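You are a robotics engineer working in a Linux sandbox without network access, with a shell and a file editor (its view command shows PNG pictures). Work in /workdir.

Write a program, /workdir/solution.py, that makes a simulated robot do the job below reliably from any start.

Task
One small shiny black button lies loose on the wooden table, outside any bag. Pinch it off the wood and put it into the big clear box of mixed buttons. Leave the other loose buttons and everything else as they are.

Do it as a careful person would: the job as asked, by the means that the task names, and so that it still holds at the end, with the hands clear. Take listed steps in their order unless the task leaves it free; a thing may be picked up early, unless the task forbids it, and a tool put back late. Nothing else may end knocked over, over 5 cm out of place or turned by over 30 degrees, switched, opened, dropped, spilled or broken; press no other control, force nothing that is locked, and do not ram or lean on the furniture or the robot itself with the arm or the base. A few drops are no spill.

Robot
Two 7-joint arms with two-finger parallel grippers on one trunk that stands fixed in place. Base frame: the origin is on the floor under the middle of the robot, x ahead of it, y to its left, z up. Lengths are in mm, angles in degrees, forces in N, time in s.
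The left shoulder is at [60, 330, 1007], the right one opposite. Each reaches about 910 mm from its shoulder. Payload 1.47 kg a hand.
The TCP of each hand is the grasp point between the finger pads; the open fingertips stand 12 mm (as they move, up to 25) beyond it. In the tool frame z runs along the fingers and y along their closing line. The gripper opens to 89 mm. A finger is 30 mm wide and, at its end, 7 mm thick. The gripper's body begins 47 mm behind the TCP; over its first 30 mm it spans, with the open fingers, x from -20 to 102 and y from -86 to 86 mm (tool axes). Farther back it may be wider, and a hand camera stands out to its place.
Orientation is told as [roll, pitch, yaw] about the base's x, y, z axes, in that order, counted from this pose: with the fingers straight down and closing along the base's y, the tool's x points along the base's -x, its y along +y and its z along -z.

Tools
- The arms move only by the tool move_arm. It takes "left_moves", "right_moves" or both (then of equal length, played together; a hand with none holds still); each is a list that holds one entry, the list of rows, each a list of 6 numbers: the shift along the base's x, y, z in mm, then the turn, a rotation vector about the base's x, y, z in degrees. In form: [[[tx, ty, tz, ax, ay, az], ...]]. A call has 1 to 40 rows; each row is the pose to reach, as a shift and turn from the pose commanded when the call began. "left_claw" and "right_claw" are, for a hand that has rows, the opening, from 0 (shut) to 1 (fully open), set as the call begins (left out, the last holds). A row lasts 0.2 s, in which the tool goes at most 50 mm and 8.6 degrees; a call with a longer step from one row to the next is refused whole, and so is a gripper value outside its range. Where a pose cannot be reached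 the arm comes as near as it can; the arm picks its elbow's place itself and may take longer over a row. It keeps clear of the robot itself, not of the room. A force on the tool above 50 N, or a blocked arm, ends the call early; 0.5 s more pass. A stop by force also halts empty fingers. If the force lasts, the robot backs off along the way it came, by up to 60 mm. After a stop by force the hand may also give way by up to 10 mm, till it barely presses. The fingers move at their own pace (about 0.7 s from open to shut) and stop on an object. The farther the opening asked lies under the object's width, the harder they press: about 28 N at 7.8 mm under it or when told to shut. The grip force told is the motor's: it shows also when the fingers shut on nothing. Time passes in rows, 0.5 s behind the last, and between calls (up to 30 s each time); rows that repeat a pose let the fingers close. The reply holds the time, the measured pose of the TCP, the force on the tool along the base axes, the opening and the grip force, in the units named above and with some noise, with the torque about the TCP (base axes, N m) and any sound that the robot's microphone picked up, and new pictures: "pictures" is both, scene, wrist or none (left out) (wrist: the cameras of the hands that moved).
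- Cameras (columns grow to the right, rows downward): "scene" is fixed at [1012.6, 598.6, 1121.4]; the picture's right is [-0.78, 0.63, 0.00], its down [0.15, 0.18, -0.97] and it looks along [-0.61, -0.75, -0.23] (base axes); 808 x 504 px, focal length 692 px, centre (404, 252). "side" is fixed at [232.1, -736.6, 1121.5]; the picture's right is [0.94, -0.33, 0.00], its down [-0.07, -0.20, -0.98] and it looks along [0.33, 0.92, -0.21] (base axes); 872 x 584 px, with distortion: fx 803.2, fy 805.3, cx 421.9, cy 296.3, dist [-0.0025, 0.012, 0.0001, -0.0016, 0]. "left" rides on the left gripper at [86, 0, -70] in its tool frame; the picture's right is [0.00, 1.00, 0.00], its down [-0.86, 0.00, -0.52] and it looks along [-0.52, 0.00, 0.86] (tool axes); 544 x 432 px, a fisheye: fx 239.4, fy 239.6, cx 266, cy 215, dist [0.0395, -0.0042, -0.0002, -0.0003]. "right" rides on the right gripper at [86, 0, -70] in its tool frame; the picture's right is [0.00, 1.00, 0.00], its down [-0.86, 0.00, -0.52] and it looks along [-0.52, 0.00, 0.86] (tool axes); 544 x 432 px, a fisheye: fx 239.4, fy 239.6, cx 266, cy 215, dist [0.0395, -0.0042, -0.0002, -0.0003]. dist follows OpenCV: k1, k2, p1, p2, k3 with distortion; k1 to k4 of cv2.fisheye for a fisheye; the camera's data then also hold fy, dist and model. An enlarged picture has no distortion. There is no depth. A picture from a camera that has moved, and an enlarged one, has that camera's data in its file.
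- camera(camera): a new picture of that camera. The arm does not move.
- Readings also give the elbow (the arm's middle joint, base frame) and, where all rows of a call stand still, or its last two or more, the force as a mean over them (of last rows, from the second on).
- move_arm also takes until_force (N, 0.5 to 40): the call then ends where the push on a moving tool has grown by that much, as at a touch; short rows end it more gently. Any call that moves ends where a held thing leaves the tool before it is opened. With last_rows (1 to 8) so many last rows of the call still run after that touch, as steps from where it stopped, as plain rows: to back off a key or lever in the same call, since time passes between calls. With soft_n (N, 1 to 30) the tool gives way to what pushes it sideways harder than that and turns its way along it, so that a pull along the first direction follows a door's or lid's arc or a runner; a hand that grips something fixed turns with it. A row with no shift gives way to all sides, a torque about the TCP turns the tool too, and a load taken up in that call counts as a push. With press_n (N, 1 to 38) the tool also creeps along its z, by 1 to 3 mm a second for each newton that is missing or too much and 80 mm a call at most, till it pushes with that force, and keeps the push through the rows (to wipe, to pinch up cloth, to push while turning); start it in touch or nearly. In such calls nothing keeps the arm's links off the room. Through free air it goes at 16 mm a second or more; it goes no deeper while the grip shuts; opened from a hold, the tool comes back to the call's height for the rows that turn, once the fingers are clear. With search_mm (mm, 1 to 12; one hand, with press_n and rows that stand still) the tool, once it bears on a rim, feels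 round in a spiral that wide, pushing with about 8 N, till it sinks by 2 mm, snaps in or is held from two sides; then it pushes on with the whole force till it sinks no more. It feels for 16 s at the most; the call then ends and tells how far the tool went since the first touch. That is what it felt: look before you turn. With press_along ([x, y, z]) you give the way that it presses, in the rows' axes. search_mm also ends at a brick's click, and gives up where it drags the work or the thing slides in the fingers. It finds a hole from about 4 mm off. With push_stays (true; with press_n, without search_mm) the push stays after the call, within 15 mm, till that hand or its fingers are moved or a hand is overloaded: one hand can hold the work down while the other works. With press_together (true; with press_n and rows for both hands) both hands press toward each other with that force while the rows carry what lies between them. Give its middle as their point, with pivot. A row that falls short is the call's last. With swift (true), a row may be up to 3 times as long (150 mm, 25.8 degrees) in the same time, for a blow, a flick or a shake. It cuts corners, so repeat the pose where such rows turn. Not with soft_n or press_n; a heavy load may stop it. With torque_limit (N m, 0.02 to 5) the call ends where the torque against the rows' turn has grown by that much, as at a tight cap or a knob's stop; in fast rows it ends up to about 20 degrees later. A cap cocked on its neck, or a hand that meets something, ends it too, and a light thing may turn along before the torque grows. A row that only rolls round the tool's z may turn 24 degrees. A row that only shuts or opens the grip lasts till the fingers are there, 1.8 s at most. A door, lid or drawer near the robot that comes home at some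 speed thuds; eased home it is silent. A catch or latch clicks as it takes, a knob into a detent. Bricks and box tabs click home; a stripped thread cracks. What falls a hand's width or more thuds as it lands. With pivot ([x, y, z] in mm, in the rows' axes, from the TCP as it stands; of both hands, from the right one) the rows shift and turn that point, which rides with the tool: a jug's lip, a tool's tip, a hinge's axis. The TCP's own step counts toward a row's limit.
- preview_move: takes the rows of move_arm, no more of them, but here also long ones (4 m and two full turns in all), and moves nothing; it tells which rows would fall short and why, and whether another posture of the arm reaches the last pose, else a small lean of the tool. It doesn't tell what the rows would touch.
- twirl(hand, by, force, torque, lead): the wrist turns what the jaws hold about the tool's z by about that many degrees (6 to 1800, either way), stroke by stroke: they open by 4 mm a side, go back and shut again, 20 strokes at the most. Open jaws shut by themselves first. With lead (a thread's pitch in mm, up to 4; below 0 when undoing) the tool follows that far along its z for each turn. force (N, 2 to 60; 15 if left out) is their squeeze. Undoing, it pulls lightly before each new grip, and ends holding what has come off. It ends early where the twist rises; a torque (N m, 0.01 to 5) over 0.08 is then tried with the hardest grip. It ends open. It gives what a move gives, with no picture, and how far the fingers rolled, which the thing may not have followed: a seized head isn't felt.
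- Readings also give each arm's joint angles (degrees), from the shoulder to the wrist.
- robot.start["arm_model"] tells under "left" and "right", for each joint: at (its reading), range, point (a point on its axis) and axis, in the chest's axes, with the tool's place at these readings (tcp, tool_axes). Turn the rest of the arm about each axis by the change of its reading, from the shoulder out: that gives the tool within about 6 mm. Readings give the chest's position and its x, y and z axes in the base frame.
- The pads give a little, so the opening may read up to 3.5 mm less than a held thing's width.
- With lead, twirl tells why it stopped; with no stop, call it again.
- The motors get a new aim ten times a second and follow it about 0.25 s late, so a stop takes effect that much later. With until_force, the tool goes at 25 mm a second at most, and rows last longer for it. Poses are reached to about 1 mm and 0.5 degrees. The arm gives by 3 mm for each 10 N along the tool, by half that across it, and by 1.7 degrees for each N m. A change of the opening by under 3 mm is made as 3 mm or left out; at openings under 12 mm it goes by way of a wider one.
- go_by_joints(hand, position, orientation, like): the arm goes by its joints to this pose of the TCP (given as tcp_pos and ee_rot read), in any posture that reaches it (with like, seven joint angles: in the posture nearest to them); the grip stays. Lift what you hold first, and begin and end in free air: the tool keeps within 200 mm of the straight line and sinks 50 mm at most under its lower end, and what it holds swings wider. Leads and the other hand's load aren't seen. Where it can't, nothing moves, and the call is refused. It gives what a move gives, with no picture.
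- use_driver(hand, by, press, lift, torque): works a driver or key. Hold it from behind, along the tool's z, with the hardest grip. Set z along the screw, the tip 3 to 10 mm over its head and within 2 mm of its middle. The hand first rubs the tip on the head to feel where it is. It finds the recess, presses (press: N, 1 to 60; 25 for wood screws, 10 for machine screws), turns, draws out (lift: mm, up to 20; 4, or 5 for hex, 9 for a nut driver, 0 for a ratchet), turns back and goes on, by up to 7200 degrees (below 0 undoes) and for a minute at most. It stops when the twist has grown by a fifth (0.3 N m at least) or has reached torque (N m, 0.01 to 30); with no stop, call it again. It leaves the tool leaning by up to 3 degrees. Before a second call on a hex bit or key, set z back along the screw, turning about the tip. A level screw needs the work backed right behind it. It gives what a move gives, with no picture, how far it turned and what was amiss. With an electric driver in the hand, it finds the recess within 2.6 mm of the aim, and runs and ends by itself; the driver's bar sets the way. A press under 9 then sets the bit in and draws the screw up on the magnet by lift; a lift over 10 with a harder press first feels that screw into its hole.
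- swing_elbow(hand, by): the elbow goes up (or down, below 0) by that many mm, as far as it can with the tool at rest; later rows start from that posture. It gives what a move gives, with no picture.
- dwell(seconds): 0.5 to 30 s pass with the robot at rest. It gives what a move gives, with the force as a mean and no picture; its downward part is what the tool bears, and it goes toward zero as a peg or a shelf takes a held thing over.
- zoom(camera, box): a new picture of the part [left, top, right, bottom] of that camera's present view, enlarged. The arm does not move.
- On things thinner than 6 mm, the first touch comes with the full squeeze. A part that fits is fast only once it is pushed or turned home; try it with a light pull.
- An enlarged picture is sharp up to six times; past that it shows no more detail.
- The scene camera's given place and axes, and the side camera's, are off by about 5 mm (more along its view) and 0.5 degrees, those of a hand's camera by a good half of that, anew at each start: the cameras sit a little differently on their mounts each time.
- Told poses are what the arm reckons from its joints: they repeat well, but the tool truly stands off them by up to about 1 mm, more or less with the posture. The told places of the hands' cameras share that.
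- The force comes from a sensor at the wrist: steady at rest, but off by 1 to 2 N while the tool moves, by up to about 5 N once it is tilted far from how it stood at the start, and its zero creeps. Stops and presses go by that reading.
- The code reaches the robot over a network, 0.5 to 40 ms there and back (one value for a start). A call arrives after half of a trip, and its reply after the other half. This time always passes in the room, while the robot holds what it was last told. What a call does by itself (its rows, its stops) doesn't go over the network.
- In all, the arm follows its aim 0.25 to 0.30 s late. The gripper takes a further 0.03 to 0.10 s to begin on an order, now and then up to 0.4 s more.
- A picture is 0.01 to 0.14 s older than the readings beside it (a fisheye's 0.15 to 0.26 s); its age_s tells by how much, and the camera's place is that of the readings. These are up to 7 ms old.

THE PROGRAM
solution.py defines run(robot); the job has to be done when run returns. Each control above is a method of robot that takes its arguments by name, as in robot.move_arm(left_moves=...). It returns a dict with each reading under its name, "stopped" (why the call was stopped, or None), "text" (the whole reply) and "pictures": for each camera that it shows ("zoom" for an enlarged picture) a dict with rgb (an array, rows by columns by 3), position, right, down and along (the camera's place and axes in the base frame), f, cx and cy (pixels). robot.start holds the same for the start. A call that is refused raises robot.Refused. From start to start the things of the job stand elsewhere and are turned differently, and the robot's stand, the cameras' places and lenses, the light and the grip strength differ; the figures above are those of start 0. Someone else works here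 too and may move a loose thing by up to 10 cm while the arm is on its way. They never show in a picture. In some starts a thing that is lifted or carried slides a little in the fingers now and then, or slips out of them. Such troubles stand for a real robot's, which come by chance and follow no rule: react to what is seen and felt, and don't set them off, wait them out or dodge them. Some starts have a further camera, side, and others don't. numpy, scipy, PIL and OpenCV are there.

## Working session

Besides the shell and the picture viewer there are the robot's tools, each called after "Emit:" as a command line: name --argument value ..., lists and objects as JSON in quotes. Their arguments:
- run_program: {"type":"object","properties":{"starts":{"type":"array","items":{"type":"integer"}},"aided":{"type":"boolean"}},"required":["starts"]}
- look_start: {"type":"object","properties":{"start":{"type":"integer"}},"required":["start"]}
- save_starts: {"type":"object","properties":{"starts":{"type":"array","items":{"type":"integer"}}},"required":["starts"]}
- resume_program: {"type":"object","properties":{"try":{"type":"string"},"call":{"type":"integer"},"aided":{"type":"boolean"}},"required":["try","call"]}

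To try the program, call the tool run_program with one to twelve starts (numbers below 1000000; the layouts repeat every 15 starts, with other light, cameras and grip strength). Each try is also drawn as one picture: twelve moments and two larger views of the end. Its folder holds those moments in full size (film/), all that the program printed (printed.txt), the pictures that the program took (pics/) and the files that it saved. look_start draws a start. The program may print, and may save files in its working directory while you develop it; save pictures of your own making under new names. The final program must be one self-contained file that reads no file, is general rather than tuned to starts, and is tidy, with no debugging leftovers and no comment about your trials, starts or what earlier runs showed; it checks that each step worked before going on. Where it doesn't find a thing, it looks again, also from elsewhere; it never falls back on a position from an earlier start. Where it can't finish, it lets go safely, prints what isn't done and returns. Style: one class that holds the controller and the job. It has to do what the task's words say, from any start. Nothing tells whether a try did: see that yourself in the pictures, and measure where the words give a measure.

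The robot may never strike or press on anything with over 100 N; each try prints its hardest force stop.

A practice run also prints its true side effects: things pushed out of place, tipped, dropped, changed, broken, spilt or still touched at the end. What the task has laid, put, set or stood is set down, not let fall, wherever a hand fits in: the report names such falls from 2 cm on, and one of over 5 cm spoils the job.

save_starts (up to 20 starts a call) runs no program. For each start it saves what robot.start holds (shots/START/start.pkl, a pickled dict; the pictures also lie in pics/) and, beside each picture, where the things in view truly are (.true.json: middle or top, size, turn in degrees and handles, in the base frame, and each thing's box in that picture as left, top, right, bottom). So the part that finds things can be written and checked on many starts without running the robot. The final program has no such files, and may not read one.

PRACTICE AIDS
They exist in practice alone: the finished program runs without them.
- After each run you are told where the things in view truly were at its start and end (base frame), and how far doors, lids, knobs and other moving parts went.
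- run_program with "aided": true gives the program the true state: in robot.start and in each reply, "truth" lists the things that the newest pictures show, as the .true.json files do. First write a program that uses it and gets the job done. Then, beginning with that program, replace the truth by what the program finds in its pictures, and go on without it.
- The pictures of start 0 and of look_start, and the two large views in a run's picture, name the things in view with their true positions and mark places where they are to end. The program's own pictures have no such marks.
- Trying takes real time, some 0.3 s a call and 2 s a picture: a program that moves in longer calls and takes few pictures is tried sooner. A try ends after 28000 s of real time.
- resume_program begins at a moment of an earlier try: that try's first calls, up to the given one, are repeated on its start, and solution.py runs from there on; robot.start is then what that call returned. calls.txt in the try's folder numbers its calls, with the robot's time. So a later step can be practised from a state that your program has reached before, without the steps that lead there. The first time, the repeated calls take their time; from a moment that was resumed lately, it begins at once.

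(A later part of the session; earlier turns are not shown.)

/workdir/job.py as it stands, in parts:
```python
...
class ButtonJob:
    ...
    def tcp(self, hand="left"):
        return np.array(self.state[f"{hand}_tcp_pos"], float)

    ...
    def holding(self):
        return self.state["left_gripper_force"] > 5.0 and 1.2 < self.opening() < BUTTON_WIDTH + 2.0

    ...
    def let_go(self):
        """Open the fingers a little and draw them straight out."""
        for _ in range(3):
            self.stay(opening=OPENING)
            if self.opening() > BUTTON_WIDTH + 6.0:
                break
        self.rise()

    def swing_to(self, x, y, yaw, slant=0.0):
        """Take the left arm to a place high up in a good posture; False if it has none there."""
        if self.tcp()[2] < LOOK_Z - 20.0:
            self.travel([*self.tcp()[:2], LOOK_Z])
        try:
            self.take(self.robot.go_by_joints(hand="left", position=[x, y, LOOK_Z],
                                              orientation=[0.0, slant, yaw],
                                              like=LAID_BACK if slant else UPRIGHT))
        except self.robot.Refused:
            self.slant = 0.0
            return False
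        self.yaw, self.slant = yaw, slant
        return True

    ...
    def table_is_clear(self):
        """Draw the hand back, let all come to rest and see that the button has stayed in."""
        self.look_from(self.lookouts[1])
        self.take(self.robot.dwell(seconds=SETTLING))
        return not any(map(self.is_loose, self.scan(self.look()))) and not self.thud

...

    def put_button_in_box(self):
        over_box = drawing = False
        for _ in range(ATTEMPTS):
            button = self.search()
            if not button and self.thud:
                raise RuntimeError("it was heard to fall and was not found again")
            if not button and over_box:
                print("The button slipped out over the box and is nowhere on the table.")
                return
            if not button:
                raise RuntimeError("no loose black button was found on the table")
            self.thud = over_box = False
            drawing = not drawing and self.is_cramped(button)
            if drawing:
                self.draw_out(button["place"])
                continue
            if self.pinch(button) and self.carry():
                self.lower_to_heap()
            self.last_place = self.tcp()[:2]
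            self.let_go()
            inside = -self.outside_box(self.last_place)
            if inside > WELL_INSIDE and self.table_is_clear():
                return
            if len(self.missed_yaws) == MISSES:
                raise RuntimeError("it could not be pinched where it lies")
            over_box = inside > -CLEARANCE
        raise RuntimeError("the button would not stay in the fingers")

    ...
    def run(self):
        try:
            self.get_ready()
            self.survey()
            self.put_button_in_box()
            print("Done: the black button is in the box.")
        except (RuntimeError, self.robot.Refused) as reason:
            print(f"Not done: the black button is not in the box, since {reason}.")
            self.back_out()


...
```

Emit:
run_program --starts '[224,225,226,227,228,229,230,231,232,233,234,235]'

```text
start 224: the program ran to its end; ended at 96 s after 51 calls; force stops 0; side effects: none; picture: runs/060_start224/film.png
truly, at the start (base frame, mm): small button middle [421.0, 186.0, 741.0], turned -65.0 degrees; button box middle [722.0, -71.0, 779.0], turned -44.0 degrees; baseball cap middle [578.0, 316.0, 768.0]; zip bag middle [581.0, 124.0, 740.0]; large button middle [608.0, 43.0, 742.0], turned 52.0 degrees; large button middle [625.0, 71.0, 742.0], turned 12.0 degrees
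truly, at the end (base frame, mm): small button middle [699.0, -76.0, 792.0], turned -176.0 degrees; button box middle [722.0, -71.0, 779.0], turned -44.0 degrees; zip bag middle [581.0, 124.0, 740.0]; baseball cap middle [578.0, 316.0, 768.0]; large button middle [625.0, 71.0, 742.0], turned 12.0 degrees; large button middle [608.0, 43.0, 742.0], turned 52.0 degrees; large button middle [652.0, 87.0, 742.0], turned -28.0 degrees; small button middle [692.0, 108.0, 741.0], turned 79.0 degrees; zip bag middle [720.0, 133.0, 741.0]; zip bag middle [752.0, 191.0, 740.0]; zip bag middle [752.0, 209.0, 741.0]; zip bag middle [776.0, 124.0, 743.0]; zip bag middle [784.0, 235.0, 742.0]; large button middle [778.0, 39.0, 742.0], turned 110.0 degrees; bag of large cream buttons middle [822.0, 83.0, 753.0], turned -45.0 degrees; bag of a few white buttons middle [803.0, 285.0, 743.0], turned -45.0 degrees
Done: the black button is in the box.

start 225: the program ran to its end; ended at 93 s after 51 calls; force stops 0; side effects: none; picture: runs/060_start225/film.png
truly, at the start (base frame, mm): small button middle [443.0, 163.0, 741.0], turned 13.0 degrees; button box middle [652.0, -71.0, 779.0], turned -44.0 degrees; baseball cap middle [507.0, 316.0, 768.0]; large button middle [538.0, 43.0, 742.0], turned 52.0 degrees; zip bag middle [511.0, 124.0, 740.0]; large button middle [554.0, 71.0, 742.0], turned 12.0 degrees
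truly, at the end (base frame, mm): small button middle [617.0, -63.0, 792.0], turned 51.0 degrees; button box middle [652.0, -71.0, 779.0], turned -44.0 degrees; zip bag middle [511.0, 124.0, 740.0]; large button middle [581.0, 87.0, 742.0], turned -28.0 degrees; large button middle [554.0, 71.0, 742.0], turned 12.0 degrees; baseball cap middle [507.0, 316.0, 768.0]; small button middle [621.0, 108.0, 741.0], turned 79.0 degrees; large button middle [538.0, 43.0, 742.0], turned 52.0 degrees; zip bag middle [649.0, 133.0, 741.0]; zip bag middle [681.0, 191.0, 740.0]; zip bag middle [681.0, 209.0, 741.0]; zip bag middle [705.0, 124.0, 743.0]; zip bag middle [713.0, 235.0, 742.0]; large button middle [708.0, 39.0, 742.0], turned 110.0 degrees; bag of large cream buttons middle [751.0, 83.0, 753.0], turned -45.0 degrees; bag of blue buttons middle [769.0, 117.0, 746.0], turned -45.0 degrees
Done: the black button is in the box.

start 226: the program ran to its end; ended at 88 s after 46 calls; force stops 0; side effects: none; picture: runs/060_start226/film.png
truly, at the start (base frame, mm): small button middle [395.0, 206.0, 741.0], turned 1.0 degrees; button box middle [652.0, -70.0, 779.0], turned -44.0 degrees; large button middle [538.0, 44.0, 742.0], turned 52.0 degrees; large button middle [554.0, 71.0, 742.0], turned 12.0 degrees; zip bag middle [511.0, 124.0, 740.0]; baseball cap middle [507.0, 317.0, 768.0]; large button middle [581.0, 87.0, 742.0], turned -28.0 degrees; small button middle [621.0, 109.0, 741.0], turned 79.0 degrees
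truly, at the end (base frame, mm): small button middle [619.0, -64.0, 793.0], turned -1.0 degrees; button box middle [652.0, -70.0, 779.0], turned -44.0 degrees; zip bag middle [511.0, 124.0, 740.0]; large button middle [581.0, 87.0, 742.0], turned -28.0 degrees; large button middle [554.0, 71.0, 742.0], turned 12.0 degrees; baseball cap middle [507.0, 317.0, 768.0]; small button middle [621.0, 109.0, 741.0], turned 79.0 degrees; large button middle [538.0, 44.0, 742.0], turned 52.0 degrees; zip bag middle [649.0, 133.0, 741.0]; zip bag middle [681.0, 191.0, 740.0]; zip bag middle [681.0, 209.0, 741.0]; zip bag middle [705.0, 124.0, 743.0]; zip bag middle [713.0, 235.0, 742.0]; large button middle [708.0, 40.0, 742.0], turned 110.0 degrees; bag of large cream buttons middle [751.0, 84.0, 753.0], turned -45.0 degrees; bag of blue buttons middle [769.0, 117.0, 746.0], turned -45.0 degrees
Done: the black button is in the box.

start 227: the program ran to its end; ended at 90 s after 46 calls; force stops 0; side effects: none; picture: runs/060_start227/film.png
truly, at the start (base frame, mm): small button middle [536.0, 95.0, 741.0], turned 137.0 degrees; button box middle [722.0, -70.0, 779.0], turned -44.0 degrees; baseball cap middle [577.0, 317.0, 768.0]; zip bag middle [581.0, 124.0, 740.0]; large button middle [608.0, 44.0, 742.0], turned 52.0 degrees; large button middle [625.0, 71.0, 742.0], turned 12.0 degrees; large button middle [652.0, 87.0, 742.0], turned -28.0 degrees; small button middle [692.0, 109.0, 741.0], turned 79.0 degrees; zip bag middle [720.0, 133.0, 741.0]; zip bag middle [752.0, 209.0, 741.0]; zip bag middle [752.0, 191.0, 740.0]
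truly, at the end (base frame, mm): small button middle [693.0, -65.0, 792.0], turned 56.0 degrees; button box middle [722.0, -70.0, 779.0], turned -44.0 degrees; zip bag middle [581.0, 124.0, 740.0]; baseball cap middle [577.0, 317.0, 768.0]; large button middle [625.0, 71.0, 742.0], turned 12.0 degrees; large button middle [608.0, 44.0, 742.0], turned 52.0 degrees; large button middle [652.0, 87.0, 742.0], turned -28.0 degrees; small button middle [692.0, 109.0, 741.0], turned 79.0 degrees; zip bag middle [720.0, 133.0, 741.0]; zip bag middle [752.0, 191.0, 740.0]; zip bag middle [752.0, 209.0, 741.0]; zip bag middle [776.0, 124.0, 743.0]; zip bag middle [783.0, 235.0, 742.0]; large button middle [778.0, 40.0, 742.0], turned 110.0 degrees; bag of large cream buttons middle [822.0, 84.0, 753.0], turned -45.0 degrees; bag of a few white buttons middle [802.0, 285.0, 743.0], turned -45.0 degrees
Done: the black button is in the box.

start 228: the program ran to its end; ended at 75 s after 40 calls; force stops 0; side effects: none; picture: runs/060_start228/film.png
truly, at the start (base frame, mm): small button middle [439.0, 176.0, 741.0], turned 110.0 degrees; button box middle [687.0, -35.0, 779.0], turned -44.0 degrees; large button middle [573.0, 79.0, 742.0], turned 52.0 degrees; baseball cap middle [542.0, 352.0, 768.0]; zip bag middle [546.0, 160.0, 740.0]; large button middle [590.0, 107.0, 742.0], turned 12.0 degrees
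truly, at the end (base frame, mm): small button middle [622.0, -22.0, 774.0], turned 100.0 degrees; button box middle [687.0, -35.0, 779.0], turned -44.0 degrees; zip bag middle [546.0, 160.0, 740.0]; large button middle [590.0, 107.0, 742.0], turned 12.0 degrees; large button middle [573.0, 79.0, 742.0], turned 52.0 degrees; large button middle [616.0, 122.0, 742.0], turned -28.0 degrees; small button middle [656.0, 144.0, 741.0], turned 79.0 degrees; baseball cap middle [542.0, 352.0, 768.0]; zip bag middle [685.0, 169.0, 741.0]; zip bag middle [716.0, 227.0, 740.0]; zip bag middle [716.0, 244.0, 741.0]; zip bag middle [741.0, 159.0, 743.0]; large button middle [743.0, 75.0, 742.0], turned 110.0 degrees; bag of large cream buttons middle [787.0, 119.0, 753.0], turned -45.0 degrees; zip bag middle [748.0, 271.0, 742.0]; bag of blue buttons middle [804.0, 152.0, 746.0], turned -45.0 degrees
Done: the black button is in the box.

start 229: the program ran to its end; ended at 89 s after 46 calls; force stops 0; side effects: none; picture: runs/060_start229/film.png
truly, at the start (base frame, mm): small button middle [474.0, 209.0, 741.0], turned -42.0 degrees; button box middle [722.0, -70.0, 779.0], turned -44.0 degrees; baseball cap middle [577.0, 317.0, 768.0]; large button middle [608.0, 44.0, 742.0], turned 52.0 degrees; large button middle [625.0, 71.0, 742.0], turned 12.0 degrees; zip bag middle [581.0, 124.0, 740.0]; large button middle [652.0, 87.0, 742.0], turned -28.0 degrees; small button middle [692.0, 109.0, 741.0], turned 79.0 degrees; large button middle [778.0, 40.0, 742.0], turned 110.0 degrees; zip bag middle [720.0, 133.0, 741.0]
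truly, at the end (base frame, mm): small button middle [683.0, -63.0, 791.0], turned 171.0 degrees; button box middle [722.0, -70.0, 779.0], turned -44.0 degrees; zip bag middle [581.0, 124.0, 740.0]; baseball cap middle [577.0, 317.0, 768.0]; large button middle [625.0, 71.0, 742.0], turned 12.0 degrees; large button middle [608.0, 44.0, 742.0], turned 52.0 degrees; large button middle [652.0, 87.0, 742.0], turned -28.0 degrees; small button middle [692.0, 109.0, 741.0], turned 79.0 degrees; zip bag middle [720.0, 133.0, 741.0]; zip bag middle [752.0, 191.0, 740.0]; zip bag middle [752.0, 209.0, 741.0]; zip bag middle [776.0, 124.0, 743.0]; zip bag middle [783.0, 235.0, 742.0]; large button middle [778.0, 40.0, 742.0], turned 110.0 degrees; bag of large cream buttons middle [822.0, 84.0, 753.0], turned -45.0 degrees; bag of a few white buttons middle [802.0, 285.0, 743.0], turned -45.0 degrees
Done: the black button is in the box.

start 230: the program ran to its end; ended at 95 s after 50 calls; force stops 0; side effects: none; picture: runs/060_start230/film.png
truly, at the start (base frame, mm): small button middle [415.0, 275.0, 741.0], turned 134.0 degrees; button box middle [722.0, 0.0, 779.0], turned -44.0 degrees; baseball cap middle [577.0, 387.0, 768.0]; zip bag middle [581.0, 195.0, 740.0]; large button middle [608.0, 114.0, 742.0], turned 52.0 degrees; large button middle [625.0, 142.0, 742.0], turned 12.0 degrees; large button middle [652.0, 158.0, 742.0], turned -28.0 degrees; small button middle [692.0, 179.0, 741.0], turned 79.0 degrees
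truly, at the end (base frame, mm): small button middle [680.0, -2.0, 792.0], turned -12.0 degrees; button box middle [722.0, 0.0, 779.0], turned -44.0 degrees; zip bag middle [581.0, 195.0, 740.0]; large button middle [608.0, 114.0, 742.0], turned 52.0 degrees; large button middle [625.0, 142.0, 742.0], turned 12.0 degrees; large button middle [652.0, 158.0, 742.0], turned -28.0 degrees; small button middle [692.0, 179.0, 741.0], turned 79.0 degrees; baseball cap middle [577.0, 387.0, 768.0]; zip bag middle [720.0, 204.0, 741.0]; zip bag middle [776.0, 195.0, 743.0]; zip bag middle [752.0, 262.0, 740.0]; large button middle [778.0, 110.0, 742.0], turned 110.0 degrees; zip bag middle [752.0, 280.0, 741.0]; bag of large cream buttons middle [822.0, 154.0, 753.0], turned -45.0 degrees; zip bag middle [783.0, 306.0, 742.0]; bag of blue buttons middle [839.0, 188.0, 746.0], turned -45.0 degrees
Done: the black button is in the box.

start 231: the program ran to its end; ended at 94 s after 59 calls; force stops 0; side effects: none; picture: runs/060_start231/film.png
truly, at the start (base frame, mm): small button middle [641.0, 250.0, 741.0], turned 159.0 degrees; button box middle [687.0, -35.0, 779.0], turned -44.0 degrees; baseball cap middle [542.0, 352.0, 768.0]; zip bag middle [546.0, 159.0, 740.0]; large button middle [573.0, 79.0, 742.0], turned 52.0 degrees; large button middle [590.0, 106.0, 742.0], turned 12.0 degrees; large button middle [616.0, 122.0, 742.0], turned -28.0 degrees; small button middle [656.0, 144.0, 741.0], turned 79.0 degrees; zip bag middle [685.0, 168.0, 741.0]; large button middle [743.0, 75.0, 742.0], turned 110.0 degrees
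truly, at the end (base frame, mm): small button middle [651.0, -30.0, 793.0], turned -148.0 degrees; button box middle [687.0, -35.0, 779.0], turned -44.0 degrees; zip bag middle [546.0, 159.0, 740.0]; large button middle [590.0, 106.0, 742.0], turned 12.0 degrees; large button middle [573.0, 79.0, 742.0], turned 52.0 degrees; large button middle [616.0, 122.0, 742.0], turned -28.0 degrees; small button middle [656.0, 144.0, 741.0], turned 79.0 degrees; baseball cap middle [542.0, 352.0, 768.0]; zip bag middle [685.0, 168.0, 741.0]; zip bag middle [716.0, 226.0, 740.0]; zip bag middle [717.0, 244.0, 741.0]; zip bag middle [741.0, 159.0, 743.0]; large button middle [743.0, 75.0, 742.0], turned 110.0 degrees; bag of large cream buttons middle [787.0, 119.0, 753.0], turned -45.0 degrees; zip bag middle [748.0, 270.0, 742.0]; bag of blue buttons middle [804.0, 152.0, 746.0], turned -45.0 degrees
Done: the black button is in the box.

start 232: the program ran to its end; ended at 93 s after 51 calls; force stops 0; side effects: none; picture: runs/060_start232/film.png
truly, at the start (base frame, mm): small button middle [407.0, 206.0, 741.0], turned -171.0 degrees; button box middle [722.0, -71.0, 779.0], turned -44.0 degrees; baseball cap middle [578.0, 316.0, 768.0]; large button middle [608.0, 43.0, 742.0], turned 52.0 degrees; zip bag middle [581.0, 124.0, 740.0]; large button middle [625.0, 71.0, 742.0], turned 12.0 degrees; large button middle [652.0, 87.0, 742.0], turned -28.0 degrees; small button middle [692.0, 108.0, 741.0], turned 79.0 degrees
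truly, at the end (base frame, mm): small button middle [694.0, -71.0, 796.0], turned -158.0 degrees; button box middle [722.0, -71.0, 779.0], turned -44.0 degrees; zip bag middle [581.0, 124.0, 740.0]; baseball cap middle [578.0, 316.0, 768.0]; large button middle [625.0, 71.0, 742.0], turned 12.0 degrees; large button middle [608.0, 43.0, 742.0], turned 52.0 degrees; large button middle [652.0, 87.0, 742.0], turned -28.0 degrees; small button middle [692.0, 108.0, 741.0], turned 79.0 degrees; zip bag middle [720.0, 133.0, 741.0]; zip bag middle [752.0, 191.0, 740.0]; zip bag middle [752.0, 209.0, 741.0]; zip bag middle [776.0, 124.0, 743.0]; zip bag middle [784.0, 235.0, 742.0]; large button middle [778.0, 39.0, 742.0], turned 110.0 degrees; bag of large cream buttons middle [822.0, 83.0, 753.0], turned -45.0 degrees; bag of a few white buttons middle [803.0, 285.0, 743.0], turned -45.0 degrees
Done: the black button is in the box.

start 233: the program ran to its end; ended at 91 s after 45 calls; force stops 0; side effects: none; picture: runs/060_start233/film.png
truly, at the start (base frame, mm): small button middle [450.0, 275.0, 741.0], turned -94.0 degrees; button box middle [722.0, 0.0, 779.0], turned -44.0 degrees; baseball cap middle [577.0, 387.0, 768.0]; zip bag middle [581.0, 195.0, 740.0]; large button middle [608.0, 114.0, 742.0], turned 52.0 degrees; large button middle [625.0, 142.0, 742.0], turned 12.0 degrees
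truly, at the end (base frame, mm): small button middle [688.0, 7.0, 792.0], turned -99.0 degrees; button box middle [722.0, 0.0, 779.0], turned -44.0 degrees; zip bag middle [581.0, 195.0, 740.0]; large button middle [608.0, 114.0, 742.0], turned 52.0 degrees; large button middle [625.0, 142.0, 742.0], turned 12.0 degrees; large button middle [652.0, 158.0, 742.0], turned -28.0 degrees; small button middle [692.0, 179.0, 741.0], turned 79.0 degrees; baseball cap middle [577.0, 387.0, 768.0]; zip bag middle [720.0, 204.0, 741.0]; zip bag middle [776.0, 195.0, 743.0]; large button middle [778.0, 110.0, 742.0], turned 110.0 degrees; zip bag middle [752.0, 262.0, 740.0]; zip bag middle [752.0, 280.0, 741.0]; bag of large cream buttons middle [822.0, 154.0, 753.0], turned -45.0 degrees; zip bag middle [783.0, 306.0, 742.0]; bag of blue buttons middle [839.0, 188.0, 746.0], turned -45.0 degrees
Done: the black button is in the box.

start 234: the program ran to its end; ended at 92 s after 46 calls; force stops 0; side effects: none; picture: runs/060_start234/film.png
truly, at the start (base frame, mm): small button middle [421.0, 159.0, 741.0], turned 60.0 degrees; button box middle [722.0, -70.0, 779.0], turned -44.0 degrees; baseball cap middle [577.0, 317.0, 768.0]; zip bag middle [581.0, 124.0, 740.0]; large button middle [625.0, 71.0, 742.0], turned 12.0 degrees; large button middle [608.0, 44.0, 742.0], turned 52.0 degrees; large button middle [652.0, 87.0, 742.0], turned -28.0 degrees; small button middle [692.0, 109.0, 741.0], turned 79.0 degrees; zip bag middle [720.0, 133.0, 741.0]
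truly, at the end (base frame, mm): small button middle [685.0, -84.0, 781.0], turned 143.0 degrees; button box middle [722.0, -70.0, 779.0], turned -44.0 degrees; zip bag middle [581.0, 124.0, 740.0]; baseball cap middle [577.0, 317.0, 768.0]; large button middle [625.0, 71.0, 742.0], turned 12.0 degrees; large button middle [608.0, 44.0, 742.0], turned 52.0 degrees; large button middle [652.0, 87.0, 742.0], turned -28.0 degrees; small button middle [692.0, 109.0, 741.0], turned 79.0 degrees; zip bag middle [720.0, 133.0, 741.0]; zip bag middle [752.0, 191.0, 740.0]; zip bag middle [752.0, 209.0, 741.0]; zip bag middle [776.0, 124.0, 743.0]; zip bag middle [783.0, 235.0, 742.0]; large button middle [778.0, 40.0, 742.0], turned 110.0 degrees; bag of large cream buttons middle [822.0, 84.0, 753.0], turned -45.0 degrees; bag of a few white buttons middle [802.0, 285.0, 743.0], turned -45.0 degrees
Done: the black button is in the box.

start 235: the program ran to its end; ended at 92 s after 49 calls; force stops 0; side effects: none; picture: runs/060_start235/film.png
truly, at the start (base frame, mm): small button middle [428.0, 274.0, 741.0], turned 79.0 degrees; button box middle [722.0, 0.0, 779.0], turned -44.0 degrees; large button middle [608.0, 114.0, 742.0], turned 52.0 degrees; large button middle [625.0, 142.0, 742.0], turned 12.0 degrees; large button middle [652.0, 157.0, 742.0], turned -28.0 degrees; zip bag middle [581.0, 195.0, 740.0]; small button middle [692.0, 179.0, 741.0], turned 79.0 degrees; baseball cap middle [578.0, 387.0, 768.0]; large button middle [778.0, 110.0, 742.0], turned 110.0 degrees; zip bag middle [720.0, 204.0, 741.0]; bag of large cream buttons middle [822.0, 154.0, 753.0], turned -45.0 degrees; zip bag middle [776.0, 194.0,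 743.0]
truly, at the end (base frame, mm): small button middle [682.0, 9.0, 795.0], turned 59.0 degrees; button box middle [722.0, 0.0, 779.0], turned -44.0 degrees; zip bag middle [581.0, 195.0, 740.0]; large button middle [608.0, 114.0, 742.0], turned 52.0 degrees; large button middle [625.0, 142.0, 742.0], turned 12.0 degrees; large button middle [652.0, 157.0, 742.0], turned -28.0 degrees; small button middle [692.0, 179.0, 741.0], turned 79.0 degrees; baseball cap middle [578.0, 387.0, 768.0]; zip bag middle [720.0, 204.0, 741.0]; zip bag middle [776.0, 194.0, 743.0]; large button middle [778.0, 110.0, 742.0], turned 110.0 degrees; zip bag middle [752.0, 262.0, 740.0]; zip bag middle [752.0, 279.0, 741.0]; bag of large cream buttons middle [822.0, 154.0, 753.0], turned -45.0 degrees; zip bag middle [784.0, 306.0, 742.0]; bag of blue buttons middle [839.0, 187.0, 746.0], turned -45.0 degrees
Done: the black button is in the box.
```

```bash
cd /workdir && tail -16 runs/060_start228/calls.txt | cut -c1-260; python3 -c "
from PIL import Image; print(Image.open('runs/060_start228/film.png').size)"
```

```text
25 37.4 s move_arm
26 38.3 s move_arm
27 39.2 s move_arm
28 41.3 s move_arm
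29 42.4 s dwell
30 42.4 s camera
31 72.9 s dwell
32 73.9 s dwell
33 74.0 s camera
34 74.0 s zoom
35 74.0 s zoom
36 74.1 s zoom
37 74.2 s zoom
38 74.3 s zoom
39 74.4 s zoom
40 74.5 s zoom
(1280, 1000)
```

View /workdir/runs/060_start228/film.png

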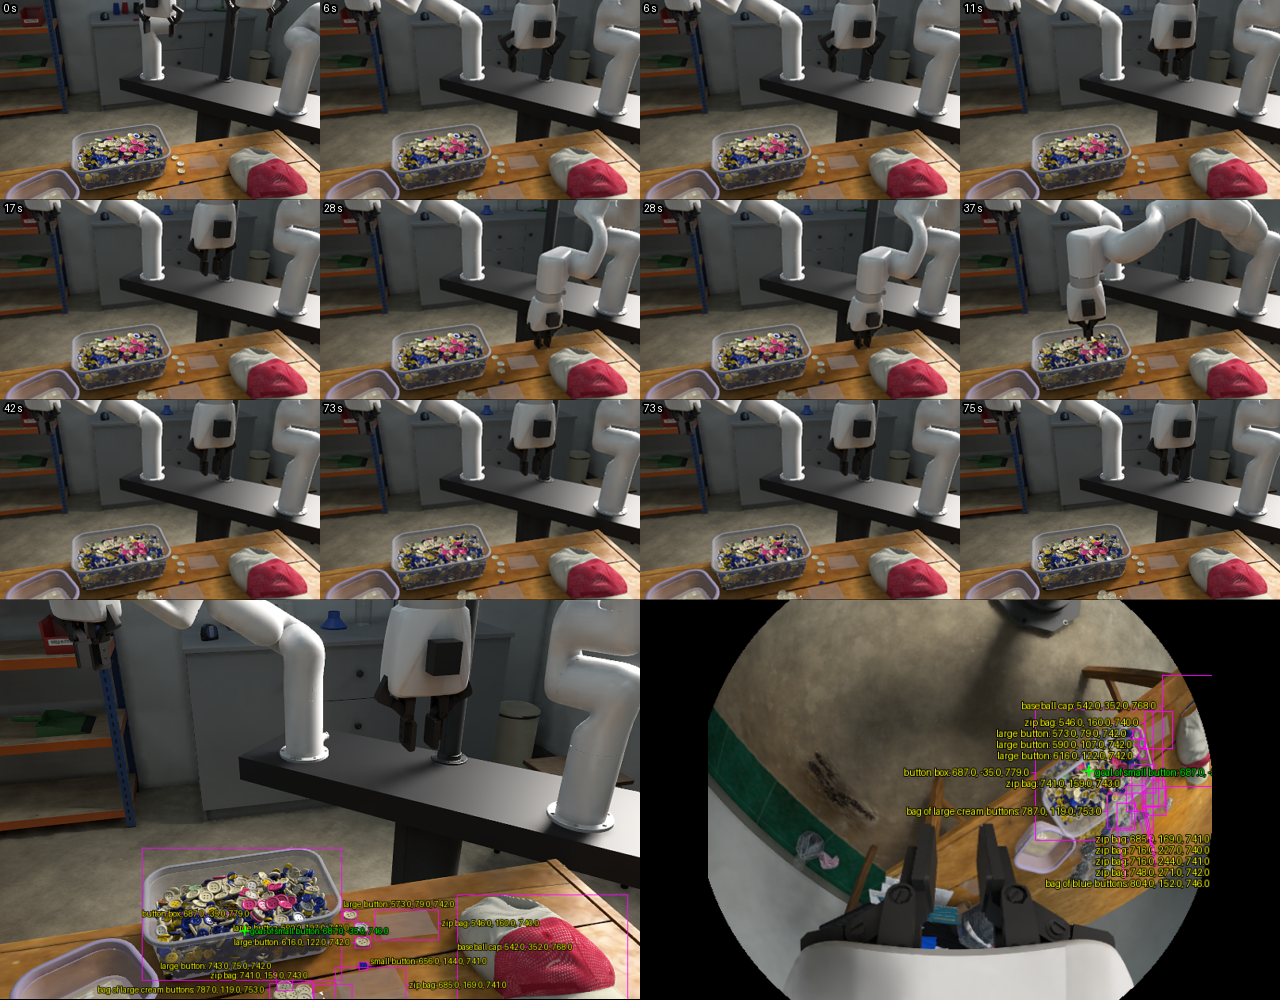

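```bash
cd /workdir && python3 - <<'EOF'
s = open('job.py').read()
def rep(a, b):
    global s
    assert s.count(a) == 1, a
    s = s.replace(a, b)
rep('''    def put_button_in_box(self):
''', '''    def put_button_in_box(self):
        """True once the button is set down in the box, False if it has slipped out over it."""
''')
rep('''                print("The button slipped out over the box and is nowhere on the table.")
                return
''', '''                return False
''')
rep('''            self.last_place = self.tcp()[:2]
            self.let_go()
''', '''            self.last_place, held = self.tcp()[:2], self.holding()
            self.let_go()
''')
rep('''self.table_is_clear():
                return
''', '''self.table_is_clear():
                return held
''')
rep('''            self.put_button_in_box()
            print("Done: the black button is in the box.")
''', '''            if self.put_button_in_box():
                print("Done: the black button is set down in the box.")
            else:
                print("Not set down: the black button slipped out over the box. It is nowhere "
                      "on the table, so it should lie in the box.")
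''')
open('job.py','w').write(s)

import ast, re
tree = ast.parse(s)
names = [n.name for n in ast.walk(tree) if isinstance(n, ast.FunctionDef)]
consts = [t.id for n in tree.body if isinstance(n, ast.Assign) for tt in n.targets for t in ast.walk(tt) if isinstance(t, ast.Name)]
print("unused:", [n for n in names + consts if len(re.findall(r"\b%s\b" % n, s)) < 2])
print("long:", [i for i, l in enumerate(s.splitlines(), 1) if len(l) > 100])
print(re.findall(r"open\(|pickle|truth|import .*", s))
EOF
grep -n "#" job.py | cut -c1-150 | sed -n 1,60p; cp job.py job_v12.py; cp job.py solution.py; python3 -c "import solution"; tail -58 job.py
```

```text
unused: ['__init__']
long: []
['import cv2', 'import numpy as np', 'import ndimage', 'import Rotation']
11:# The things of the job.
15:# The hand, in tool axes.
19:TIP = 25.3  # how far the fingertips stand beyond the TCP at small openings
21:TIP_EDGE = 13.1  # x of the fingertips' outline as the hand's camera sees it
22:# Its parts as (height over the fingertips, least x, most x, half width along y).
26:# The arms.
28:UPRIGHT_REACH = 705.0  # how far from its shoulder an arm holds the tool upright
29:HAND_LENGTH = 220.0  # reach gained for each radian that the tool leans out
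30:WRIST_RANGE = 165.0  # how far the last joint may roll either way
31:SLANT = 65.0  # how far the hand lies back, camera up, to reach under the box's rim
32:STAND_OFF = 85.0  # how far behind the button it halts to look
33:CORNER = 13.0  # how far the button then lies ahead of the TCP, between the fingers' low corners
35:# Where the hands look from, as (x, y, yaw); the left hand's places come in stereo pairs.
42:# Postures far from the joints' ends, with the hand upright and with it laid back.
47:WOOD, FILM = 0.28, 0.12  # least warmth of bare wood, and of wood seen through film
48:BOX_MATCH = 0.45  # least score of a fit that counts as the box
49:FREE = 0.7  # a button lies free if wood or film makes up this part of the ground around it
50:CLEARANCE = 10.0  # kept between the moving hand and whatever is under it
51:CROSSING = BOX_HEIGHT + 7.0  # height of the fingertips as they carry the button over the rim
52:HOVER = BOX_HEIGHT + 25.0  # fingertips this high pass well over everything on the table
53:LANDING = (-30.0, 0.0)  # from the box's middle: far from its walls, on the side easier to reach
54:HEAP_DIP = 8.0  # how far the fingertips go below the highest buttons in the box
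55:SETTLING = 30.0  # seconds that stirred buttons are given to come to rest
56:WELL_INSIDE = 40.0  # what is let go this far inside the rim lands on the heap
234:    # The seams between the boards are dark too, but brown.
246:        body = spot & (warmth(patch) < max(0.55 * warmth(around), 0.12))  # without its shadow
266:    # The ground is warmer than the button and the fingers, or, where film covers it, brighter.
313:        self.camera_error = np.zeros(3)  # how far the left camera is off its told place (tool axes)
316:        self.relief = np.full(self.map.shape[:2], np.nan)  # heights over the table
317:        self.inland = None  # distances from the table's edge, below 0 off the table
318:        self.seen_z = None  # the table's height as the left camera sees it
319:        self.table_z = None  # the same, until the fingers have felt it
320:        self.box = None  # its middle and yaw
321:        self.lookouts = None  # the pair of places from which it was found
322:        self.first_pictures = []  # how the table looked before anything was touched
323:        self.heap_top = None  # how high the buttons lie in the box
324:        self.last_place = np.full(2, np.inf)  # where the button was last seen or held
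326:        self.thud = False  # whether something was heard to fall since the last pinch began
328:    # Moving
425:    # Looking
568:    # Pinching
591:            # A button that shoots out of the jaws goes along their closing line.
704:        height = STAND_OFF / np.tan(np.radians(SLANT))  # from here it goes in along the fingers
713:    # Carrying
737:        # The arm lags behind its aim, so it starts to climb a whole stride early.
769:    # The job
        """Draw the hand back, let all come to rest and see that the button has stayed in."""
        self.look_from(self.lookouts[1])
        self.take(self.robot.dwell(seconds=SETTLING))
        return not any(map(self.is_loose, self.scan(self.look()))) and not self.thud

    # The job

    def put_button_in_box(self):
        """True once the button is set down in the box, False if it has slipped out over it."""
        over_box = drawing = False
        for _ in range(ATTEMPTS):
            button = self.search()
            if not button and self.thud:
                raise RuntimeError("it was heard to fall and was not found again")
            if not button and over_box:
                return False
            if not button:
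                raise RuntimeError("no loose black button was found on the table")
            self.thud = over_box = False
            drawing = not drawing and self.is_cramped(button)
            if drawing:
                self.draw_out(button["place"])
                continue
            if self.pinch(button) and self.carry():
                self.lower_to_heap()
            self.last_place, held = self.tcp()[:2], self.holding()
            self.let_go()
            inside = -self.outside_box(self.last_place)
            if inside > WELL_INSIDE and self.table_is_clear():
                return held
            if len(self.missed_yaws) == MISSES:
                raise RuntimeError("it could not be pinched where it lies")
            over_box = inside > -CLEARANCE
        raise RuntimeError("the button would not stay in the fingers")

    def back_out(self):
        """Lay a button that is still held back on the table, and lift the hand clear."""
        if self.holding():
            self.move(self.route(self.last_place))
            self.feel_down(-20.0)
        self.let_go()

    def run(self):
        try:
            self.get_ready()
            self.survey()
            if self.put_button_in_box():
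                print("Done: the black button is set down in the box.")
            else:
                print("Not set down: the black button slipped out over the box. It is nowhere "
                      "on the table, so it should lie in the box.")
        except (RuntimeError, self.robot.Refused) as reason:
            print(f"Not done: the black button is not in the box, since {reason}.")
            self.back_out()


def run(robot):
    ButtonJob(robot).run()
```

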